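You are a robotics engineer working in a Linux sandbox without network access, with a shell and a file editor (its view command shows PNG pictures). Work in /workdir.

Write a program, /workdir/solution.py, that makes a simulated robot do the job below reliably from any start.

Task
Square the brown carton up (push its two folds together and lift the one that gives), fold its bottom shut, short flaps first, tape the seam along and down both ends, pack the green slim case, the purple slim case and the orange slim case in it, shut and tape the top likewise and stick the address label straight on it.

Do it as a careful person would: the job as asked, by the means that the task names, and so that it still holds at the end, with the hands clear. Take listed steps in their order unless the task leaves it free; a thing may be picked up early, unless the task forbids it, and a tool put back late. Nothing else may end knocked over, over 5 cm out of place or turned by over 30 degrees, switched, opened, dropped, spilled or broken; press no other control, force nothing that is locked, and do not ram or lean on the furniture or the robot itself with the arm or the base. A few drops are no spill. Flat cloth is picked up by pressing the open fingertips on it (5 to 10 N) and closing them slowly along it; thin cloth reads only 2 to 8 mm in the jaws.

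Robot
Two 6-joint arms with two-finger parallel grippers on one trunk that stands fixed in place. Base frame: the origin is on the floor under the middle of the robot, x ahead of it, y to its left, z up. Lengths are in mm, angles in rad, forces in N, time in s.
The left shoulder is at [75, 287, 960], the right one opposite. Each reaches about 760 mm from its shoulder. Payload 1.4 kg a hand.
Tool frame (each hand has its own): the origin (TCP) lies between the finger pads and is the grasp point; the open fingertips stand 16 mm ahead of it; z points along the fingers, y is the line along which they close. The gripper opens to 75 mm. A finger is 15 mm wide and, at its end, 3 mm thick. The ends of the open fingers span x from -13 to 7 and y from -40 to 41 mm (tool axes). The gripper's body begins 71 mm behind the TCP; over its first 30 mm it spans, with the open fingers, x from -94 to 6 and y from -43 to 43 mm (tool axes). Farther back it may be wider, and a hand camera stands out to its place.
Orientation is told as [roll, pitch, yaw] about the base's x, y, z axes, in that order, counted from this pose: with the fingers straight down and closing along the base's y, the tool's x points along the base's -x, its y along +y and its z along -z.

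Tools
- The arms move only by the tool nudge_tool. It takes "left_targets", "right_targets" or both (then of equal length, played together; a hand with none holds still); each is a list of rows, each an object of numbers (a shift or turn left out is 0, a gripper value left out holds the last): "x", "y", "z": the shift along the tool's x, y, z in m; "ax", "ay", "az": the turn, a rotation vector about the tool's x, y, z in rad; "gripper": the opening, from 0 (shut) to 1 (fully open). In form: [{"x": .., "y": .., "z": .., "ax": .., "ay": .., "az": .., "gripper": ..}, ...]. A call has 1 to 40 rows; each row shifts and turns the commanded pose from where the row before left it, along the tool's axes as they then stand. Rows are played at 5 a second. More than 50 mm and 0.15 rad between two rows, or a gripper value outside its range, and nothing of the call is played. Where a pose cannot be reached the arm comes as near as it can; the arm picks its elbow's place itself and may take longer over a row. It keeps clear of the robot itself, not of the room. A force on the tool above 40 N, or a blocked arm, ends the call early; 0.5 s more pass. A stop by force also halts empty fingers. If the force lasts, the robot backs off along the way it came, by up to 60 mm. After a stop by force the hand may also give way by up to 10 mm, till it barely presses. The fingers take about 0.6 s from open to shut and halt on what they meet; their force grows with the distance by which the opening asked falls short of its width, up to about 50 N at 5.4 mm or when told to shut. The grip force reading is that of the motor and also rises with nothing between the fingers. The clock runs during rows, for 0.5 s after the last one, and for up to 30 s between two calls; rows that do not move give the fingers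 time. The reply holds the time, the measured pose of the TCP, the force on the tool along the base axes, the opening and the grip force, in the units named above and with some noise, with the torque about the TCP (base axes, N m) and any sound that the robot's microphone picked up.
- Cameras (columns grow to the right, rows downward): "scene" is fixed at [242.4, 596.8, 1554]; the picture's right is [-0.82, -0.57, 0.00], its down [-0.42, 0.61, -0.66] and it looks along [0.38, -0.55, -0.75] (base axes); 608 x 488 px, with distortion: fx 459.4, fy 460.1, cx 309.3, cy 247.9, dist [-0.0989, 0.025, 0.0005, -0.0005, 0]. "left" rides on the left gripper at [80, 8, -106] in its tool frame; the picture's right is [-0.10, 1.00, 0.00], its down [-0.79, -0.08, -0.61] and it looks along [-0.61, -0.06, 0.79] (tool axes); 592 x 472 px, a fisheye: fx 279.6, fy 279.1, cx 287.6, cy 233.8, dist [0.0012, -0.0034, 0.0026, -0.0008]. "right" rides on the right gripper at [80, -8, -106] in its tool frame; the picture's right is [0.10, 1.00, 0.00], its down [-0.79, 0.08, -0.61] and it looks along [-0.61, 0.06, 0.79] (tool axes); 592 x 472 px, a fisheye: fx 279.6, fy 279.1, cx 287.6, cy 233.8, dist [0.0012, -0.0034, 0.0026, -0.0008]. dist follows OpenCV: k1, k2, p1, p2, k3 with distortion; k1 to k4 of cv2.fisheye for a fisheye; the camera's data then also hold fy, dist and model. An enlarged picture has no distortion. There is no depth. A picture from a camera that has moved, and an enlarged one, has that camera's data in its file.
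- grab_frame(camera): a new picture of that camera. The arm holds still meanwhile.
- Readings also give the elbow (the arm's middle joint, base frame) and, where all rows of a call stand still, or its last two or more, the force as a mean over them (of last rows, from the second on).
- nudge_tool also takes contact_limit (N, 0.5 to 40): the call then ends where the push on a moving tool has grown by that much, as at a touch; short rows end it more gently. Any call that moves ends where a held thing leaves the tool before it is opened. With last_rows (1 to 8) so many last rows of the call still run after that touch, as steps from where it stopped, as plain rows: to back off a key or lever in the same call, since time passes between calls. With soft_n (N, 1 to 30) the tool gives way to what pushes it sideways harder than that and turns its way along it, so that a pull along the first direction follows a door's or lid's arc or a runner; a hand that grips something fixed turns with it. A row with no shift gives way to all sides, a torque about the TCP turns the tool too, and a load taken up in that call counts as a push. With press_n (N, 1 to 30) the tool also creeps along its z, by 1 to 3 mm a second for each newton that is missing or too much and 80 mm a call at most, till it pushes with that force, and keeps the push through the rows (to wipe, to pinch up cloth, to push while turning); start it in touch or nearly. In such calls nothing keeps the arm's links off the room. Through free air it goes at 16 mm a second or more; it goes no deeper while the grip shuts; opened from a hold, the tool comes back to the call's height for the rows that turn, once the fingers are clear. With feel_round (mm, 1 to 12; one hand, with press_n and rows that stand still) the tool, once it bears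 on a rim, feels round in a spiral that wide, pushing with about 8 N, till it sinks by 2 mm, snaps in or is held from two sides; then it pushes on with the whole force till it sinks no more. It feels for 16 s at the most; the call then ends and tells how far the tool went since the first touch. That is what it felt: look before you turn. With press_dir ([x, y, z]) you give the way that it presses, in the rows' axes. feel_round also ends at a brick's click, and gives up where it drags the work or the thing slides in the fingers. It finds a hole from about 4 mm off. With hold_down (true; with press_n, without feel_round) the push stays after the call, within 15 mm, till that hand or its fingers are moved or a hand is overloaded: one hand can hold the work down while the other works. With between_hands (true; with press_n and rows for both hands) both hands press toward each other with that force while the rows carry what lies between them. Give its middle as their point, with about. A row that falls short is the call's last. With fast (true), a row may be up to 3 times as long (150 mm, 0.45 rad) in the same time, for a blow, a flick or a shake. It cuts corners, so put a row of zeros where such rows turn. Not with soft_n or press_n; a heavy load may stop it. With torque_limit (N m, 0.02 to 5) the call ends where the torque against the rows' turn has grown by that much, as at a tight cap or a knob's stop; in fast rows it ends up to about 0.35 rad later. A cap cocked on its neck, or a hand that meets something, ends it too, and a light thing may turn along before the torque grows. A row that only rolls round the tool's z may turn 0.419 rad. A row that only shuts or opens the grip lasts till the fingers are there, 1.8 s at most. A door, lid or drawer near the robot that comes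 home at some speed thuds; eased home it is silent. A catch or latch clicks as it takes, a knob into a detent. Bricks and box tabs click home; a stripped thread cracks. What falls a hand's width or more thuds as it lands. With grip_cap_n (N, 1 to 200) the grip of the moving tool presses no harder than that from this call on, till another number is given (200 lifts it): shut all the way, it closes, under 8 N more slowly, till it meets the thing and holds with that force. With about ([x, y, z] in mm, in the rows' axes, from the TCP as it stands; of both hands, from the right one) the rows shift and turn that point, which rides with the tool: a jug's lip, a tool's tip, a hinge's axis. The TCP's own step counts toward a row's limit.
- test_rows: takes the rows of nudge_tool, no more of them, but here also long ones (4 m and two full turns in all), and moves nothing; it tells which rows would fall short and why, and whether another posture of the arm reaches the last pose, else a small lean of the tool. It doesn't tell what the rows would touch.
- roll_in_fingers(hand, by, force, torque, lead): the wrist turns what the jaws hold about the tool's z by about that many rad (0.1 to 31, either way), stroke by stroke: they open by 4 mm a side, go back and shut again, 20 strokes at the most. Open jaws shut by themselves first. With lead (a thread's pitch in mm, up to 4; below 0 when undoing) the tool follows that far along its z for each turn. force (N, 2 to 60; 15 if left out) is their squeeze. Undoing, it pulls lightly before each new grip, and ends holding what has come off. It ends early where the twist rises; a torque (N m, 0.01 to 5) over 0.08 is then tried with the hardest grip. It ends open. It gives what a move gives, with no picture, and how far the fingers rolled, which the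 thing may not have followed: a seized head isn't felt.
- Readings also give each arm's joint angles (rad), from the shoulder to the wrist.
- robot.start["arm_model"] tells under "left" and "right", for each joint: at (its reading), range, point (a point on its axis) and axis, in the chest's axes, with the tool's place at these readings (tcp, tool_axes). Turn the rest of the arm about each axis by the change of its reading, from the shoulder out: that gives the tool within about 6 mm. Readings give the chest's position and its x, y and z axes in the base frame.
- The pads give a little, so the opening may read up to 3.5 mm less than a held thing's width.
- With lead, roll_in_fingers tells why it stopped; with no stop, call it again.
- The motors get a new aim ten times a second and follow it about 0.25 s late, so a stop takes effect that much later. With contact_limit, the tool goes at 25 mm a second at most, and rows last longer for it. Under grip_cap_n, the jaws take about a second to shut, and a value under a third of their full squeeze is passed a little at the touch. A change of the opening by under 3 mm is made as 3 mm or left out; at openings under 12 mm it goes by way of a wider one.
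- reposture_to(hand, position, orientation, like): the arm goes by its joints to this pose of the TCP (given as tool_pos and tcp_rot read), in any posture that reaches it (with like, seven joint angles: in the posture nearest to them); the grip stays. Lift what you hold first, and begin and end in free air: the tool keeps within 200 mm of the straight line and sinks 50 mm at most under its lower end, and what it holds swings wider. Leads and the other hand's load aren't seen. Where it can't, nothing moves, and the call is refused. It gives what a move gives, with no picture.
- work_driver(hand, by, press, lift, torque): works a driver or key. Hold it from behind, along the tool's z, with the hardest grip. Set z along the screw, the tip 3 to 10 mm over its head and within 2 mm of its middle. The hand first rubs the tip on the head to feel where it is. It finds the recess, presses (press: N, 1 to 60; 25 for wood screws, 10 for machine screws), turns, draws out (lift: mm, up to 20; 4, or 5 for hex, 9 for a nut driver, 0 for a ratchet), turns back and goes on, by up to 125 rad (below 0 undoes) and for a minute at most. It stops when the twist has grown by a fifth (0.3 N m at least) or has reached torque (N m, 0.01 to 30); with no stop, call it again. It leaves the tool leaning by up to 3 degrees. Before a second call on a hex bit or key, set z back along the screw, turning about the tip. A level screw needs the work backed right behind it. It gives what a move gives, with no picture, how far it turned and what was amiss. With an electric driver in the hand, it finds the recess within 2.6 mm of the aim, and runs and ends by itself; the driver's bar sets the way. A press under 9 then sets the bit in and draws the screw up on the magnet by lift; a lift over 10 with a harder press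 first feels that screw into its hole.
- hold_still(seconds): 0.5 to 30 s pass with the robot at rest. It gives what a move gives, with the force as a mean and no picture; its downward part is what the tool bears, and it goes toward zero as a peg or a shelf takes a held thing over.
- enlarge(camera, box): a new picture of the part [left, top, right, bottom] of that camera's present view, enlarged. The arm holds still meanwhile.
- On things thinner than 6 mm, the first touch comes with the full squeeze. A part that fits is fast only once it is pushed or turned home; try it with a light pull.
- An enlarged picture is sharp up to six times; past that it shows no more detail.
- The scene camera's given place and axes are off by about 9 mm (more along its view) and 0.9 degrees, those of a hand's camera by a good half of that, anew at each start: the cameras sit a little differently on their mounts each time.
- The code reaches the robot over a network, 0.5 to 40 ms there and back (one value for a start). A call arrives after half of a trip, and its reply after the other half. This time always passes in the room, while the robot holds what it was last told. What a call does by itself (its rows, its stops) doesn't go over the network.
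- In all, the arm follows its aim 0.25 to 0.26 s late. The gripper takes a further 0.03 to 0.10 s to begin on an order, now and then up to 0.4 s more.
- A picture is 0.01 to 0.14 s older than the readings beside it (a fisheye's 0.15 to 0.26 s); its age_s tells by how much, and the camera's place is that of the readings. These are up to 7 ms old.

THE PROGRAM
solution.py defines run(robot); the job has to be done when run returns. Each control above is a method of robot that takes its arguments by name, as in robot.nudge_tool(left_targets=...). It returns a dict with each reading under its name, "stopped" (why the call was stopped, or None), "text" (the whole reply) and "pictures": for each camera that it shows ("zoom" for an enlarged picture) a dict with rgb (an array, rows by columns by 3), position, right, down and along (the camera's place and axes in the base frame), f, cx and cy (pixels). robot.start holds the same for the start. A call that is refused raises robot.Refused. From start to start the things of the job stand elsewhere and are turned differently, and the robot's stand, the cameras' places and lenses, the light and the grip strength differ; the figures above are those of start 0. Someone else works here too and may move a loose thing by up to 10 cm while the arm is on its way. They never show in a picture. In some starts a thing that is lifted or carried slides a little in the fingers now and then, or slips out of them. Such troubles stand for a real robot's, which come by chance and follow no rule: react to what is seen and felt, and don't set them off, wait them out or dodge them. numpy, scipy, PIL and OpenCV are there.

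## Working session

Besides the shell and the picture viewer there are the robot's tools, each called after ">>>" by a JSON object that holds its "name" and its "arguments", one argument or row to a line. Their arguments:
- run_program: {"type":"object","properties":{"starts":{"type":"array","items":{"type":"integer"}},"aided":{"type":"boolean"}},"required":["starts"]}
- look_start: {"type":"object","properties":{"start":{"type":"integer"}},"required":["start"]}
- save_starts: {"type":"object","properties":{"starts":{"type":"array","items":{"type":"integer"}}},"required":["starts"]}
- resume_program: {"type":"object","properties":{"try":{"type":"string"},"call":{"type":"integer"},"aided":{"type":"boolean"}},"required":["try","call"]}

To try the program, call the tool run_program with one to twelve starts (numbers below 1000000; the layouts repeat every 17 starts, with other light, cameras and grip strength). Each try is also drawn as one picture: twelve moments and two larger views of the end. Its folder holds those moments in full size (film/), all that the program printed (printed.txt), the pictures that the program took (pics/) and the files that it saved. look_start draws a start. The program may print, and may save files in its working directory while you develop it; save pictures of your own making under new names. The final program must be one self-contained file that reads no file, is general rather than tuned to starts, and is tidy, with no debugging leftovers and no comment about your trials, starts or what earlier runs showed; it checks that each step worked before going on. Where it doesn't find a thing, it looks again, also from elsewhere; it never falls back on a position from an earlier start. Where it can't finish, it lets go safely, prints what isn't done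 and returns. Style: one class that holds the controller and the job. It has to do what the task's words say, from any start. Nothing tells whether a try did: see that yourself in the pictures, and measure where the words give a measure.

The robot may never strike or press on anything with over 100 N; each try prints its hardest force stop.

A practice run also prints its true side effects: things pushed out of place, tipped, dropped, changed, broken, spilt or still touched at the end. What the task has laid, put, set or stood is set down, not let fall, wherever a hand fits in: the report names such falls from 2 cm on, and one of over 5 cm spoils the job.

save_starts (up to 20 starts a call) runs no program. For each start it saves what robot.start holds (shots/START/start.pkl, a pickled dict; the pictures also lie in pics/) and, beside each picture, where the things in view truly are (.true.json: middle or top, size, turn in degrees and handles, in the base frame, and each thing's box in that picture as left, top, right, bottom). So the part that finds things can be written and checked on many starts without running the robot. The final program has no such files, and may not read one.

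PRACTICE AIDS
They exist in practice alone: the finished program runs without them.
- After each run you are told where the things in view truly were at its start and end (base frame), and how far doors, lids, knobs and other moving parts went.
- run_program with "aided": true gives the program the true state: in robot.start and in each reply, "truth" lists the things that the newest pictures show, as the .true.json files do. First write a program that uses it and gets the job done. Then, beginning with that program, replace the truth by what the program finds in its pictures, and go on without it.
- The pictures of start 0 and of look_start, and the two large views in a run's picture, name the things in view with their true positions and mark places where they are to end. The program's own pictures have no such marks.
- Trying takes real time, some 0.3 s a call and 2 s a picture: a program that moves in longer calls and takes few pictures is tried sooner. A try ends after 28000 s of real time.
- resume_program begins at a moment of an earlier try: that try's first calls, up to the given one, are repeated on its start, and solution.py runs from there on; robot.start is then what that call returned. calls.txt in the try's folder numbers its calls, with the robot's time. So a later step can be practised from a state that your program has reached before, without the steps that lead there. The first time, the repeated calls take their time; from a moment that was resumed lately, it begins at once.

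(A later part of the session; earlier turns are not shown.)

```bash
cd /workdir; tail -22 src/2_shapes.py; head -8 src/4_motion.py; cat src/5_find.py src/6_open.py
```

```text
        seen = np.array([[sample(shot, image, grid).mean() * (unit(shot['place'] - grid[0, 0]) @ out > .2) for grid in grids]
                         for shot, image in zip(shots, maps)])
        shown.append(np.where(seen.max(0) > .3, seen.max(0), seen.min(0)))
    return shown


# How the fingers' sloping edge meets each flap as it folds: the flap's angle, the offset along its hinge, the edge's
# rise, swing and roll, the flap's distance from the fingertips, and the downward force.
FOLDS = {'far': ((0, -10, 17, 15, 10, 34, 9), (12, -10, 17, 15, 10, 32, 9), (45, -10, 17, 15, 10, 26, 6),
                 (80, -10, 28, 15, 10, 22, 5), (120, -10, 47, 9, 6, 22, 5)),
         'near': ((0, -12, 17, 18, -18, 34, 9), (12, -12, 17, 18, -18, 32, 9), (45, -12, 17, 18, -18, 26, 6),
                  (80, -12, 22, 18, -18, 22, 5), (110, -12, 22, 18, -18, 22, 10)),
         'left': ((0, 0, 18, 0, 18, 32, 10), (12, 0, 18, 0, 18, 32, 10), (30, 5, 18, 0, 15, 30, 8),
                  (50, 10, 18, 0, 12, 28, 9), (90, 20, 13, 0, 7, 24, 12)),
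         'right': ((0, 60, -14, 0, 14, 22, 8), (20, 60, -14, 0, 14, 22, 9), (40, 60, -6, 0, 12, 22, 9),
                   (90, 40, 14, 0, 8, 18, 6))}
SKID, HEEL = unit((-45, 0, -49)), vec(-5, 0, 16)
# The tape gun in the left hand: its roller, its weight with its centre, its hub and its outline.
ROLLER, GUN_WEIGHT = vec(186.5, 34.5, 0), (3.7, vec(75, -15, 0))
HUB = disc(80, -25, 37, (-31,))
HELD_GUN = block((-108, 16), (-11, 11), (-16, 8)), np.vstack([disc(80, -25, 56, (-33, 25)), disc(186, 30, 16, (-33, 25))])
CASE_GRIP, CASE_WEIGHT = 25, (1.5, vec(-22, 0, 12))


class CartonJob:
    """The controller of both arms and the job that it does."""

    def __init__(self, robot):
        self.robot = robot
        self.reading = dict(robot.start)

    # ---- Finding things ----

    def looks(self, cameras=CAMERAS):
        return [self.look(camera) for camera in cameras]

    def spot(self, name, shots, near=None):
        """Place and heading of a thing on the table, or None if these pictures do not show it."""
        kind, shape, size, height, radius = THINGS[name]
        if 'carton' in self.places:
            shots = [dict(shot, screens=shot['screens'] + standing_shape(*self.places['carton'])) for shot in shots]
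        centre, reach = (vec(500, 100, 0), 560) if near is None else (vec(*near[:2], 0), radius + 110)
        guess = sweep(shots, kind, size, centre + UP * (self.table + height), reach) - (0, 0, height, 0)
        fits = [fit(shots, kind, shape, guess + (0, 0, 0, flip), (6, 6, 2, 3), radius)
                for flip in ((0, 180) if shape is gun_shape else (0,))]
        place, quality = max(fits, key=lambda found: found[1])
        return place if quality > .5 and abs(place[2] - self.table) < 25 else None

    def find(self, name, shots=None, free=HANDS):
        """Where a thing lies now; the free hands look from elsewhere if it does not show."""
        place = self.spot(name, shots or self.looks(), self.places.get(name))
        for degrees in LOOKOUTS:
            if place is None:
                self.retreat(*free)
                self.move(**{hand: self.posture(hand, degrees, None) for hand in free}, by_joints=True, rest=2)
                place = self.spot(name, self.looks())
        self.require(place is not None, f'the {name} was not found')
        self.places[name] = place
        return place

    def retreat(self, *hands, height=260):
        """Lifts these hands straight up till they pass over all that stands on the table."""
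        for hand in hands:
            self.aim_here(hand)
        low = {hand: self.table + height - self.point(hand)[2] for hand in hands}
        if any(rise > 0 for rise in low.values()):
            self.move(**{hand: shifted(self.aim[hand], UP * rise) for hand, rise in low.items() if rise > 0})

    def come_to(self, find, hover):
        """Takes the hands to hover(place) and looks again, till the thing is still where they went."""
        place = find()
        for _ in range(4):
            self.move(**hover(place), by_joints=True, rest=2)
            earlier, place = place, find()
            if length(place[:2] - earlier[:2]) < 15:
                return place
        raise RuntimeError('a thing kept moving')

    def follow(self, shape, guess, steps, cameras=CAMERAS):
        """The values of the carton's shape near those expected, or None if the pictures show no such shape."""
        shots = self.looks(cameras)
        values, quality = fit(shots, 'card', shape, guess, steps, 290)
        return values if quality > .85 and leftover(shots, shape(*values)) < .06 else None

    # ---- Squaring the carton and standing it up ----

    def take_stock(self):
        """Finds all things, and chooses where between them the carton is worked on."""
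        shots = self.looks()
        for name in THINGS:
            self.find(name, shots)
        self.table = self.places['flat carton'][2]
        self.gun_home = self.places['tape gun']
        outlines = {name: np.vstack(THINGS[name][1](*self.places[name])) for name in THINGS}
        right = np.vstack([outlines[name] for name in CASES]
                          + [lying(block((-57, 86), (-60, 60), (0,)), *self.places['address label'])])
        x = np.clip(min(points[:, 0].min() for points in outlines.values()) + 100, 385, 440)
        y = np.clip((right[:, 1] + 157 - .7 * abs(right[:, 0] - x + 32)).max(), 65, 110)
        self.work = vec(x, y, 23 + .09 * (x - 385))
        self.room = right[right[:, 0] < 570, 1].max(initial=-130), outlines['tape gun'][:, 1].min() - 10
        self.packing = vec(max(x - 25, 385), np.clip(self.room[0] + 112, 15, 50), 0)

    @staticmethod
    def tilted(hand, across, tilt, pitch):
        """Fingers down and closing along `across`, the wrist leaned to the hand's own side and back."""
        ahead = cross(across, UP)
        return turn(across, -pitch) @ leaned(-ahead, across * SIDE[hand] * tilt)

    def drag_flat(self):
        """Slides the flat carton by two fingertips to where there is room at both of its folds."""
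        right, left = self.room
        goal = vec(max(self.work[0], 440), min(right + 275, (right + left) / 2 + 10), self.table, 0)

        def tips(place, height=0., force=ZERO):
            middle, ahead, across = axes_of(place)
            middle[2] = self.table + 10 + height
            return {hand: Aim(middle + across * offset - ahead * 35, self.tilted(hand, across, 20, 18), force=force, grip=0)
                    for hand, offset in (('left', 160), ('right', -60))}

        for _ in range(4):
            place = self.find('flat carton')
            if length(place[:2] - goal[:2]) < 14 and abs(place[3]) < 4:
                return
            place = self.come_to(lambda: self.find('flat carton'), lambda found: tips(found, 70))
            self.together(tips(place, 8))
            self.touch(tips(place), -UP, 6)
            starts = {hand: self.point(hand) - aim.p for hand, aim in tips(place).items()}
            path = [tips(place + share * (goal - place), force=-6 * UP) for share in (.33, .67, 1)]
            pull = {hand: path[-1][hand].p - aim.p for hand, aim in tips(place).items()}
            self.together(*({hand: shifted(aim, starts[hand], force=aim.force + 2.5 * pull[hand] / (length(pull[hand]) + 10))
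                             for hand, aim in stage.items()} for stage in path), step=10)
            self.lift_off(*HANDS)
            self.places['flat carton'] = goal
            self.park(*HANDS)
        raise RuntimeError('the flat carton could not be slid into place')

    def lift_off(self, *hands, by=60 * UP):
        """Eases these hands' push where they are and lifts them."""
        eased = {hand: Aim(self.point(hand), self.aim[hand].R, self.aim[hand].at) for hand in hands}
        self.move(**{hand: [aim, shifted(aim, 12 * UP), shifted(aim, by)] for hand, aim in eased.items()}, step=15)

    def square(self):
        """Pushes the two folds together, lifts the right one as it gives, and bends the creases past square."""
        gap = 19
        jig = vec(-1, gap / 2 + 2.2, 16)
        rest = (gap + 4.4) * sin(23)

        def at_folds(place, wide, height=0., squeeze=0., down=0.):
            middle, _, across = axes_of(place)
            middle[2] = self.table + height
            return {'left': Aim(middle + across * (196 + wide) + UP, self.tilted('left', across, 22, 0), TIP,
                                -across * squeeze - UP * down, 0),
                    'right': Aim(middle - across * (196 + wide) + UP * rest, self.tilted('right', across, 23, 0), jig,
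                                 across * squeeze - UP * down, gap)}

        place = self.come_to(lambda: self.find('flat carton'), lambda found: at_folds(found, 12, 70))
        across = axes_of(place)[2]
        self.together(at_folds(place, 12, 10))
        self.settle(*HANDS, within=2.5)
        self.touch(at_folds(place, 12), -UP, 3)
        floor = {hand: self.point(hand)[2] - aim.p[2] for hand, aim in at_folds(place, 0).items()}
        self.together({hand: shifted(aim, UP * floor[hand]) for hand, aim in at_folds(place, -2, 0, 4, 3).items()}, step=5)
        self.table += np.mean(list(floor.values()))
        left, right = self.point('left'), self.point('right')
        self.require(abs((left - right) @ across - 392) < 12, 'the fingertips missed the folds')
        for squeeze in (9, 16):
            self.move(**{hand: shifted(self.aim[hand], p=p, force=-SIDE[hand] * squeeze * across - 4 * UP)
                         for hand, p in zip(HANDS, (left, right))})
            self.require((self.point('left') - self.point('right')) @ across > 355, 'a fingertip slipped off its fold')
        crease = (left + right) / 2 - 25 * across
        crease[2] = right[2] - 6
        slide = np.clip(self.room[0] + 155, 75, 110) + 85 - crease[1]

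        def opened(angle, rocked, squeeze, left_tilt, right_tilt, slid):
            """The folds of the carton opened by `angle` and rocked to the right about its lower crease."""
            origin = crease + across * slide * slid
            a = origin + 217 * (across * cos(rocked) + UP * sin(rocked))
            c = origin + 168 * (UP * sin(angle - rocked) - across * cos(angle - rocked))
            c[2] = max(c[2], right[2])
            force = unit(c - a) * squeeze
            pitches = range(0, 50, 5) if angle > 20 else (0,)
            return {'left': self.roomiest('left', [Aim(a, self.tilted('left', across, left_tilt, pitch), TIP,
                                                       force - UP * (1 if rocked else 3)) for pitch in pitches]),
                    'right': self.roomiest('right', [Aim(c, self.tilted('right', across, right_tilt, pitch), jig,
                                                         -force - UP * (rocked > 0)) for pitch in pitches])}

        self.together(opened(8, 0, 16, 22, 23, 0), opened(15, 0, 15, 22, 28, 0), opened(25, 0, 12, 22, 35, 0), step=7)
        self.require(self.point('right')[2] > right[2] + 25 and min(length(self.push(hand)) for hand in HANDS) > 5,
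                     'the fold did not rise')
        self.together(*(opened(*stage) for stage in ((40, 8, 8, 30, 42, .1), (60, 24, 6, 45, 50, .3), (90, 38, 4.5, 55, 55, .6),
                                                     (110, 45, 4, 60, 58, .8), (128, 50, 4, 62, 60, 1))), step=10)
        self.call('hold_still', seconds=22)
        self.together(opened(108, 46, 1.5, 60, 55, 1), opened(106, 75, 1.5, 52, 45, 1), opened(102, 100, 1, 45, 38, 1), step=10)
        left, right = (self.aim[hand]._replace(force=ZERO) for hand in HANDS)
        self.move([shifted(left, 25 * (across + UP)), shifted(left, 130 * across + 30 * UP, R=self.tilted('left', across, 45, 25))],
                  [shifted(right, 5 * UP - 15 * across), shifted(right, 90 * UP - 50 * across)], step=12)
        self.park(*HANDS)
        self.places['tube'] = vec(*(crease + across * (slide - 85))[:2], self.table, place[3], 0, 0, 0, 0)
        self.require(abs(self.find_tube()[5]) < 14, 'the carton did not stay square')

    def find_tube(self):
        place = self.follow(tube_shape, self.places['tube'], (30, 30, 0, 5, 0, 5, 5, 5))
        self.require(place is not None, 'the carton does not lie open')
        self.places['tube'] = place
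        return place

    def stand_up(self):
        """Takes the lying carton by the long flaps that face the robot and raises them in two strokes."""
        lower = self.places['tube'][4]
        middle = 52.3 if lower else 136.5

        def start(place):
            foot, ahead, across = axes_of(place)
            return vec(*(foot - 127 * ahead + 168 * sin(place[5]) * across)[:2], place[3])

        def ends(x, y, angle, raised, pitch, up=0., back=0., wide=0., grip=None):
            """Both hands at the long flaps' ends, the carton being raised from lying (0) to standing (90)."""
            end, ahead, across = axes_of((x, y, self.table + up + (middle + 126) * sin(raised) + 168 * cos(raised), angle))
            end -= back * (ahead * cos(raised) - UP * sin(raised))
            return {hand: Aim(end + SIDE[hand] * across * (86 + wide - 76 * sin(bent) * (1 - raised / 90)),
                              leaned(-ahead, (pitch - 90) * ahead), ZERO, grip=grip)
                    for hand, bent in zip(HANDS, self.places['tube'][6:])}

        first = start(self.come_to(self.find_tube, lambda found: ends(*start(found), 0, 40, 45, 32, 44, 44)))
        last = vec(self.work[0] + 45, max(self.work[1], 60), 6)
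        half = vec(first[0] + 27, first[1], first[2] / 2)
        self.together(ends(*first, 0, 31, back=31))
        self.settle(*HANDS, within=2.5)
        self.together(ends(*first, 0, 31), step=12)
        self.grip_flaps(*HANDS)
        self.together(*(ends(*(first + share * (half - first)), 37 * share, 31 + 35 * share, up)
                        for share, up in ((.33, 5), (.67, 8), (1, 0))), step=15)
        for hand in HANDS:
            self.grip([hand], 16)
            self.go(hand, ends(*half, 37, 8)[hand])
            self.grip_flaps(hand)
        self.together(*(ends(*(half + share * (last - half)), 37 + 53 * share, 8 + 51 * share, up)
                        for share, up in ((.33, 10), (.67, 12), (1, 12), (1, -2))), step=15)
        self.grip(HANDS, 40)
        self.together(ends(*last, 90, 48, back=50))
        self.park(*HANDS)
        self.places['carton'] = vec(last[0] - 55, last[1] - 6, self.table + middle, last[2], lower, 0, 0, 0, 0)

    def grip_flaps(self, *hands):
        self.grip(hands, 0, 20)
        self.require(all(self.opening(hand) > 1 for hand in hands), 'a hand missed its flap')

    def carry(self, to):
        """Takes the standing carton by its long flaps to this place and heading."""

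        def ends(place, up=0., grip=None):
            middle, u, v = axes_of(place)
            tops = {hand: middle - 15 * u + SIDE[hand] * v * (86 - 74 * sin(bent)) + UP * (50.5 + 74 * cos(bent) + up)
                    for hand, bent in zip(HANDS, place[7:])}
            return {hand: Aim(top, leaned(-u, -35 * u), ZERO, grip=grip) for hand, top in tops.items()}

        for _ in range(3):
            place = self.find_carton()
            if length(place[:2] - to[:2]) < 14 and abs(place[3] - to[2]) < 4:
                return
            place = self.come_to(self.find_carton, lambda found: ends(found, 65, 44))
            goal = np.r_[to[:2], place[2], to[2], place[4:]]
            self.together(ends(place, 35), ends(place), step=12)
            self.grip_flaps(*HANDS)
            self.together(ends(place, 10), *(ends(place + share * (goal - place), 10) for share in (.33, .67, 1)), step=12)
            self.settle(*HANDS, within=3)
            self.together(ends(goal, -1), step=6)
            self.grip(HANDS, 40)
            self.together(ends(goal, 60))
            self.park(*HANDS)
            self.places['carton'] = goal
        raise RuntimeError('the carton could not be set in its place')
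```

```bash
cd /workdir; cat src/7_close.py src/8_tape.py src/9_pack.py
```

```text
    # ---- Folding the flaps shut ----

    def box(self):
        return axes_of(self.places['carton'])

    def find_carton(self, flaps=None, cameras=CAMERAS):
        """Follows the standing carton, whose upper flaps are expected at these angles."""
        guess = self.places['carton'].copy()
        if flaps is not None:
            guess[5:] = flaps
        place = self.follow(standing_shape, guess, (20, 20, 0, 4, 0, 0, 0, 4, 4), cameras)
        self.require(place is not None, 'the carton does not stand as it should')
        self.places['carton'] = place
        return place

    @staticmethod
    def skid(way, rise, swing=0., roll=0.):
        """Tool axes with which the fingers' sloping edge climbs from their tips toward `way` by `rise`."""
        edge = unit(way * cos(rise) + UP * sin(rise) + cross(UP, way) * np.tan(np.radians(swing)))
        side = unit(cross(UP, edge))
        return turn(edge, roll) @ np.column_stack([edge, side, cross(edge, side)]) @ np.array([SKID, Y, cross(SKID, Y)])

    def on_flap(self, flap, angle, lift=None, twist=None):
        """The fingers' sloping edge presses on the edge of a flap folded by `angle`, or hovers over it by `lift`."""
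        middle, u, v = self.box()
        inward, away, high = {'far': (-u, 108, 47), 'near': (u, 108, 47), 'left': (-v, 86, 50.5), 'right': (v, 86, 50.5)}[flap]
        angles, *columns = np.transpose(FOLDS[flap])
        offset, rise, swing, roll, reach, force = (np.interp(angle, angles, column) for column in columns)
        side, face = cross(UP, inward), UP * sin(angle) - inward * cos(angle)
        hinge = middle - inward * away + UP * high + side * offset
        R = self.skid(-v if flap == 'right' else inward, rise, swing + (self.twists[flap] if twist is None else twist), roll)
        tip = 86 * (UP * cos(angle) + inward * sin(angle)) + 2 * face - reach * R @ SKID
        tip -= side * (tip @ side) / 2
        if flap != 'right':
            tip += face * max(0, 2 - tip @ face)
        return Aim(hinge + tip + UP * (lift or 0), R, HEEL, -UP * force * (lift is None), 0)

    def fold(self, hand, flap, end):
        """Comes down on a flap's edge and folds it to this angle."""
        self.twists[flap] = max((0, -4, 4, -8, 8, -12, -16), key=lambda twist: min(
            .15, *(self.slack(hand, self.on_flap(flap, angle, twist=twist)) for angle, *_ in FOLDS[flap])))
        self.go(hand, self.on_flap(flap, 0, 40), by_joints=True)
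        self.go(hand, self.on_flap(flap, 0, 8))
        self.settle(hand, within=3)
        self.go(hand, self.on_flap(flap, 0, 0), self.on_flap(flap, 0), step=8)
        self.fold_on(hand, flap, 0, end)

    def fold_on(self, hand, flap, start, end):
        """Follows the flap's arc stage by stage, and presses harder wherever the flap stays behind."""
        extra = 0.
        for angle in np.linspace(start, end, (end - start) // 12 + 2):
            aim = self.on_flap(flap, angle)
            for _ in range(4):
                self.go(hand, shifted(aim, force=aim.force - extra * UP), step=8)
                behind = self.point(hand)[2] - aim.p[2]
                extra = np.clip(extra + .25 * (behind - 5), 0, 8)
                if behind < 10:
                    break
            self.require(behind < 16, f'the {flap} flap did not fold')

    def shut_flaps(self):
        """Folds the short flaps and then the long ones; the right hand stays on the seam."""
        left, right = self.find_carton()[7:]
        self.fold('left', 'far', 110)
        self.call('hold_still', seconds=10)
        middle, u, v = self.box()
        self.go('left', *(self.on_flap('far', angle, 8) for angle in (95, 80, 60)),
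                Aim(middle + 175 * UP + 40 * (v - u), leaned(v, 25 * v - 20 * u)))
        self.find_carton((62, 0, left, right))
        self.fold('left', 'near', 105)
        self.find_carton((105, 125, left, right), ('scene', 'right'))
        self.fold('right', 'right', 44)
        middle, u, v = self.box()
        self.go('left', shifted(self.on_flap('near', 105, 0), 125 * UP + 42 * v), step=12)
        self.park('left')
        self.find_carton((85, 85, left, 38), ('scene', 'left'))
        self.fold_on('right', 'right', 44, 88)
        self.go('right', self.on_flap('right', 60, 15), self.on_flap('right', 30, 30))
        self.find_carton((86, 88, left, 45))
        self.fold('right', 'left', 90)
        self.find_carton((90, 90, 90, 85), ('scene', 'left'))
        self.hold_seam()

    def hold_seam(self):
        """Draws the right hand back till it only just spans the seam, while the left one pins the flap that it leaves."""
        middle, u, v = self.box()
        pin = Aim(middle - 60 * u + 28 * v + 52.5 * UP, leaned(u + v, 35 * v - 30 * u))
        self.go('left', shifted(pin, 60 * UP + 70 * v - 20 * u), by_joints=True)
        self.touch({'left': shifted(pin, 12 * UP)}, -UP, 10)
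        seat = shifted(self.aim['right'], p=self.point('right'), force=-3 * UP)
        goal = middle + 12 * u + 20 * v + UP * (seat.p[2] - middle[2])
        self.go('right', seat, shifted(seat, p=goal, force=2.5 * unit(goal - seat.p) - 3 * UP), step=8)
        self.go('right', shifted(seat, p=np.r_[self.point('right')[:2], goal[2]], force=-11 * UP))
        self.lift_off('left', by=50 * UP + 90 * v - 30 * u)
        self.park('left')
        self.find_carton((90, 90, 90, 85), ('scene', 'left'))

    # ---- Taping ----

    @staticmethod
    def on_handle(place, along, height=0., grip=None, head_first=True):
        """The left hand on the lying gun's handle, with its camera or its back toward the gun's head."""
        origin, ahead, _ = axes_of(place)
        return Aim(origin + along * ahead + UP * (25 + height), leaned(ahead if head_first else -ahead), ZERO, grip=grip)

    def take_gun(self, along, head_first):
        """Grips the lying gun's handle and tells where the gun lay."""

        def find():
            return np.r_[self.find('tape gun', free=('left',))[:2], self.table, self.places['tape gun'][3]]

        place = self.come_to(find, lambda found: {'left': self.on_handle(found, along, 110, 60, head_first)})
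        self.go('left', self.on_handle(place, along, 35, 60, head_first))
        self.settle('left', within=2)
        self.go('left', self.on_handle(place, along, 0, 60, head_first), step=12)
        self.settle('left', within=2)
        self.grip(['left'], 0)
        self.require(17 < self.opening('left') < 27, 'the hand missed the handle of the tape gun')
        return place

    def slide_gun(self, goal):
        """Slides the gun on the table to another place and heading."""
        for _ in range(3):
            place = self.find('tape gun')
            if length(place[:2] - goal[:2]) < 25 and abs(place[3] - goal[3]) < 10:
                return
            place = self.take_gun(20, False)
            goal = np.r_[goal[:2], self.table, goal[3]]
            self.go('left', *(self.on_handle(place + share * (goal - place), 20, 2, head_first=False) for share in (.33, .67, 1)),
                    step=12, swing=4)
            self.settle('left', within=4)
            self.let_gun_go(goal)
        raise RuntimeError('the tape gun could not be slid into place')

    def let_gun_go(self, place):
        self.places['tape gun'], self.load['left'] = place, (0., ZERO)
        self.aim_here('left')
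        self.grip(['left'], 60)
        self.go('left', shifted(self.aim['left'], 110 * UP))
        self.park('left')

    def gun_rest(self):
        """Where the gun lies between uses, turned so that the left hand can take it head first."""
        return vec(self.work[0] + 10, 335, self.table, 100)

    def turn_gun(self):
        self.slide_gun(self.gun_rest())

    def fetch_gun(self):
        place = self.take_gun(46, True)
        self.load['left'], self.roller_at, self.aside = GUN_WEIGHT, ROLLER, 0.
        self.go('left', self.on_handle(place, 46, 130), step=15)

    def lay_gun_down(self):
        place = self.gun_rest()
        self.go('left', self.on_handle(place, 46, 150), by_joints=True)
        self.go('left', self.on_handle(place, 46, 25), step=15)
        self.load['left'] = 0., ZERO
        self.go('left', self.on_handle(place, 46, 0), step=6)
        self.let_gun_go(place)

    def check_gun(self):
        """Sees by its hub how the gun sits in the fingers, and so where its roller is."""
        shot = dict(self.look('left'), screens=[])
        p, R = forward('left', self.joints('left'))
        slid, quality = fit([shot], 'red', lambda *slid: [(HUB + slid) @ R.T + p], ZERO, (4, 2, 4), 70)
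        self.require(quality > .8 and (abs(slid) < (25, 10, 9)).all(), 'the tape gun slipped in the fingers')
        aim, self.roller_at = self.aim['left'], ROLLER + slid * (1, 0, 1.5)
        self.aim['left'] = shifted(aim, aim.R @ (self.roller_at - aim.at), at=self.roller_at)

    def roller(self, along, high, lean=0., aside=0.):
        """The gun's roller at this place over the seam, its handle leaning ahead by `lean`."""
        middle, u, v = self.box()
        x = -UP * cos(lean) - u * sin(lean)
        return Aim(middle + along * u + (self.aside + aside) * v + UP * (52.5 + high),
                   np.column_stack([x, cross(-v, x), -v]), self.roller_at)

    def roll(self, aim, normal, force):
        """Rolls on to the aim, pressing on the face with this outward normal, while the right hand holds against it.

        Tells whether tape was heard to unroll.
        """
        here, drag, heard = self.point('left'), self.push('left'), len(self.sounds)
        self.require(abs((here - aim.p) @ normal) < 22, 'the roller lost the carton')
        drag = .9 * (drag - normal * (drag @ normal))
        self.aim['left'] = shifted(self.aim['left'], normal * ((here - self.aim['left'].p) @ normal))
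        self.move(shifted(aim, normal * ((here - aim.p) @ normal), force=drag * min(1, 4 / length(drag)) - force * normal),
                  self.braced(.8 * force * normal), step=8, swing=3.5)
        return any('rip' in sound for sound in self.sounds[heard:])

    def lay(self, normal, force, *stations):
        """Rolls through the stations; where the tape stays silent, goes back and tries a little to either side."""
        last = 0
        for self.aside in self.aside + vec(0, 9, -9):
            since = self.roller(*stations[last]).p
            for i in range(last, len(stations)):
                if self.roll(self.roller(*stations[i]), normal, force):
                    last, since = i, self.point('left')
                elif length(cross(self.point('left') - since, normal)) > 30:
                    break
            else:
                return
            for station in stations[i], stations[max(last - 1, 0)]:
                self.roll(self.roller(*station), normal, 1.5)
            last = max(last - 1, 0)
        raise RuntimeError('the tape did not take')

    def braced(self, against=ZERO):
        return shifted(self.aim['right'], force=self.aim['right'].force * UP + against * (1, 1, 0))

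    def on_carton(self, hand):
        """The hand's point along the seam, across it and over the top."""
        middle, u, v = self.box()
        return (self.point(hand) - middle - 52.5 * UP) @ np.column_stack([u, v, UP])

    def tape_near_end(self):
        """Sets the roller on the near end and rolls it up to the edge."""
        u = self.box()[1]
        self.go('left', self.roller(-120, 70, aside=200), by_joints=True)
        self.check_gun()
        self.go('left', self.roller(-155, 40, aside=70), self.roller(-155, -20), self.roller(-150, -53))
        self.settle('left', within=2.5)
        self.touch({'left': self.roller(-132, -53)}, u, 3, 34)
        self.lay(-u, 7, (-125, -53), (-125, -35), (-125, -16))
        self.roll(self.roller(-125, -14), -u, 1)

    def tape_seam(self):
        """Rolls along the seam; the right hand makes way once the tape holds the flaps."""
        _, u, v = self.box()
        self.move([self.roller(-125, 40), self.roller(-90, 40), self.roller(-90, 22)], self.braced(), step=10)
        self.check_gun()
        self.settle('left', within=3)
        self.go('left', self.roller(-90, 6), step=6)
        self.roll(self.roller(-90, 12), UP, 4)
        self.lay(UP, 9, (-90, 12), (-74, 12), (-58, 12))
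        self.lift_off('right', by=40 * UP - 130 * v + 15 * u)
        self.lay(UP, 9, *((along, 12) for along in range(-50, 31, 20)), (50, 12, 10), (65, 12, 26), (78, 12, 42), (88, 12, 52))
        self.hook()

    def hook(self):
        """Sets both fingers of the right hand over the near edge, as a stop for the carton."""

        def over_edge(height, grip):
            middle, u, _ = self.box()
            return self.roomiest('right', [Aim(middle - 113.5 * u + (52.5 + height) * UP, leaned(-u, -pitch * u),
                                               HEEL + 24 * SKID, grip=grip) for pitch in range(0, 30, 5)], .1)

        self.go('right', shifted(over_edge(60, 0), -70 * self.box()[2]), over_edge(60, 0), rest=2)
        self.places['carton'] = (self.places['carton'] + self.find_carton((90, 90, 90, 90), ('right',))) / 2
        self.go('right', over_edge(40, 64), over_edge(15, 64), step=12)
        self.touch({'right': over_edge(10, 64)}, -UP, 6, 34)

    def tape_far_end(self):
        """Rolls over the far edge and down that end, where leaning the gun back cuts the tape."""
        u = self.box()[1]
        self.check_gun()
        for along in range(96, 130, 5):
            if self.on_carton('left')[2] > 0:
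                self.roll(self.roller(along, 12, 52), UP, 9)
        self.go('left', self.roller(135, -12, 52), step=6)
        self.settle('left', within=3)
        for force in (3, 3, 7):
            self.roll(self.roller(125, -12, 52), u, force)
        self.lay(u, 7, *((125, high, 52) for high in (-12, -24, -36, -48, -60)))
        for lean in (45, 38, 30):
            self.roll(self.roller(125, -60, lean), u, 5)

    def leave_far_end(self):
        v = self.box()[2]
        self.move([self.roller(160, -55, 40), self.roller(175, 30, 5)], self.braced())
        self.lift_off('right', by=80 * UP - 60 * v)
        self.park('right')
        self.go('left', self.roller(0, 70), self.roller(-100, 70, aside=150))

    def check_tape(self):
        """Looks at the seam and at both ends, and tells whether all of them are taped."""
        self.find_carton((90, 90, 90, 90))
        middle, u, v = self.box()
        top, shots = middle + 52.5 * UP, [self.look('scene')]
        for hand in HANDS:
            out = SIDE[hand] * (u + .5 * v)
            aim = Aim(top + SIDE[hand] * (130 * u + 100 * v) + 20 * UP, leaned(out, 10 * SIDE[hand] * v))
            self.go(hand, shifted(aim, 60 * UP), by_joints=True)
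            self.go(hand, aim, rest=2)
            shots.append(self.look(hand))
            self.retreat(hand)
            self.park(hand)
        return all(face.min() > -.3 and face.mean() > .3 for face in tape_shown(shots, top, u, v))

    # ---- Turning the carton over and packing it ----

    def turn_over(self):
        """Pinches the long walls under the carton's centre of weight and lifts, so that it swings onto its bottom."""

        def pinched(place, along, height, wide=0., force=0.):
            spot, u, v = axes_of((*place[:2], self.table + height, place[2]))
            return {hand: Aim(spot + along * u + (90 + wide) * SIDE[hand] * v,
                              self.tilted(hand, v, 43, pitch) @ turn(UP, -SIDE[hand] * 10), TIP, -force * SIDE[hand] * v, 0)
                    for hand, pitch in zip(HANDS, (5, 35))}

        first = self.come_to(lambda: self.find_carton((90, 90, 90, 90))[[0, 1, 3]], lambda found: pinched(found, -16, 200, 55))
        last = self.packing
        self.together(pinched(first, -16, 102, 30), pinched(first, -16, 102, 10))
        self.settle(*HANDS, within=2.5)
        self.together(pinched(first, -16, 102, 0, 2), pinched(first, -16, 102, 0, 9), step=5)
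        self.require(abs(length(self.point('left') - self.point('right')) - 180) < 12, 'the fingertips missed the walls')
        for height in (130, 160, 190):
            self.together(pinched(first, -16, height, 0, 9), step=8, rest=2)
            self.require(length(self.point('left') - self.point('right')) > 168, 'the fingertips slid off the walls')
        self.together(pinched((first + last) / 2, -22, 190, 0, 9), pinched(last, -30, 180, 0, 9), step=8, swing=3, rest=4)
        self.together(*(pinched(last, along, height, 0, 9) for along, height in ((-30, 135), (-8, 112), (16, 84))), step=6)
        self.together(pinched(last, 16, 86, 0, 1), pinched(last, 16, 95, 35), pinched(last, 0, 210, 60), step=15)
        self.park(*HANDS)
        self.places['carton'] = vec(*last[:2], self.table + 52.3, last[2], 90, 0, 0, 0, 0)
        self.find_carton()

    def on_case(self, place, height=0., grip=None):
        """The right hand on a lying case, leaned toward its shoulder no more than it has to be."""
        middle, ahead, _ = axes_of(place)
        middle[2] = self.table + 16 + height
        back = unit((60 - middle[0], -300 - middle[1], 0))
        ahead *= np.sign(ahead @ (.6 * back - Y))
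        return self.roomiest('right', [Aim(middle + 22 * ahead, leaned(ahead, lean * back), TIP, grip=grip)
                                       for lean in range(0, 40, 2)], .05)

    def in_carton(self, aside, height, grip=None):
        """The right hand's fingertips at this height over the table, its body clear of the carton's flaps."""
        middle, u, v = self.box()
        pitch, ahead = (np.interp(height, (70, 120, 170, 220), column) for column in ((-2, 3, 13, 20), (-7, -2, 8, 8)))
        middle[2] = self.table + height
        return self.roomiest('right', [Aim(middle + ahead * u + aside * v, leaned(-u, -(pitch + more) * u - aside / 5 * v), grip=grip)
                                       for more in range(0, 16, 2)], .03)

    def take_case(self, name):
        place = self.come_to(lambda: self.find(name), lambda found: {'right': self.on_case(found, 110, 68)})
        self.go('right', self.on_case(place, 35, 68))
        self.settle('right', within=2)
        self.go('right', self.on_case(place, 0, 68), step=12)
        self.settle('right', within=2.5)
        self.grip(['right'], 0, CASE_GRIP)
        self.require(45 < self.opening('right') < 58, f'the hand missed the {name}')
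        self.load['right'] = CASE_WEIGHT
        self.go('right', self.on_case(place, 30), self.on_case(place, 90), step=15)

    def put_case(self, name, aside):
        """Lowers the held case to the carton's floor and lets it go."""
        middle, u, v = self.box()
        self.go('right', shifted(self.in_carton(0, 255), -200 * v - 40 * u), by_joints=True)
        self.find_carton(cameras=('scene', 'left'))
        self.go('right', *(self.in_carton(aside, height) for height in (255, 220, 170, 120, 80)), step=15)
        self.settle('right', within=1.5)
        self.require(self.opening('right') > 45, f'the {name} slipped out')
        self.go('right', self.in_carton(aside, 40), step=8)
        self.touch({'right': self.in_carton(aside, 36)}, -UP, 3, 30)
        self.require(self.point('right')[2] < self.table + 38, f'the {name} did not reach the floor')
        self.load['right'] = 0., ZERO
        self.aim_here('right')
        self.grip(['right'], 62 if aside else 56)
        self.leave_carton(aside)

    def leave_carton(self, aside):
        self.go('right', self.in_carton(aside, 62), step=10)
        self.go('right', *(self.in_carton(aside, height, 0) for height in (120, 170, 220)))

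    def spread_cases(self, aside):
        """Opens the fingers between the two packed cases, so that the third one fits there."""
        self.go('right', *(self.in_carton(aside, height, 0) for height in (220, 170, 120, 55)))
        self.settle('right', within=2)
        self.go('right', self.in_carton(aside, 21), step=8)
        self.require(self.point('right')[2] < self.table + 32, 'the fingers found no gap between the cases')
        self.go('right', *(self.in_carton(0, 21, opening) for opening in (20, 35, 48)), self.in_carton(0, 21, 55), rest=4)
        self.grip(['right'], 45)
        self.leave_carton(0)

    def pack(self):
        for name, aside in zip(CASES, (38, -38, 0)):
            if not aside:
                self.spread_cases(0)
            self.take_case(name)
            self.put_case(name, aside)
```

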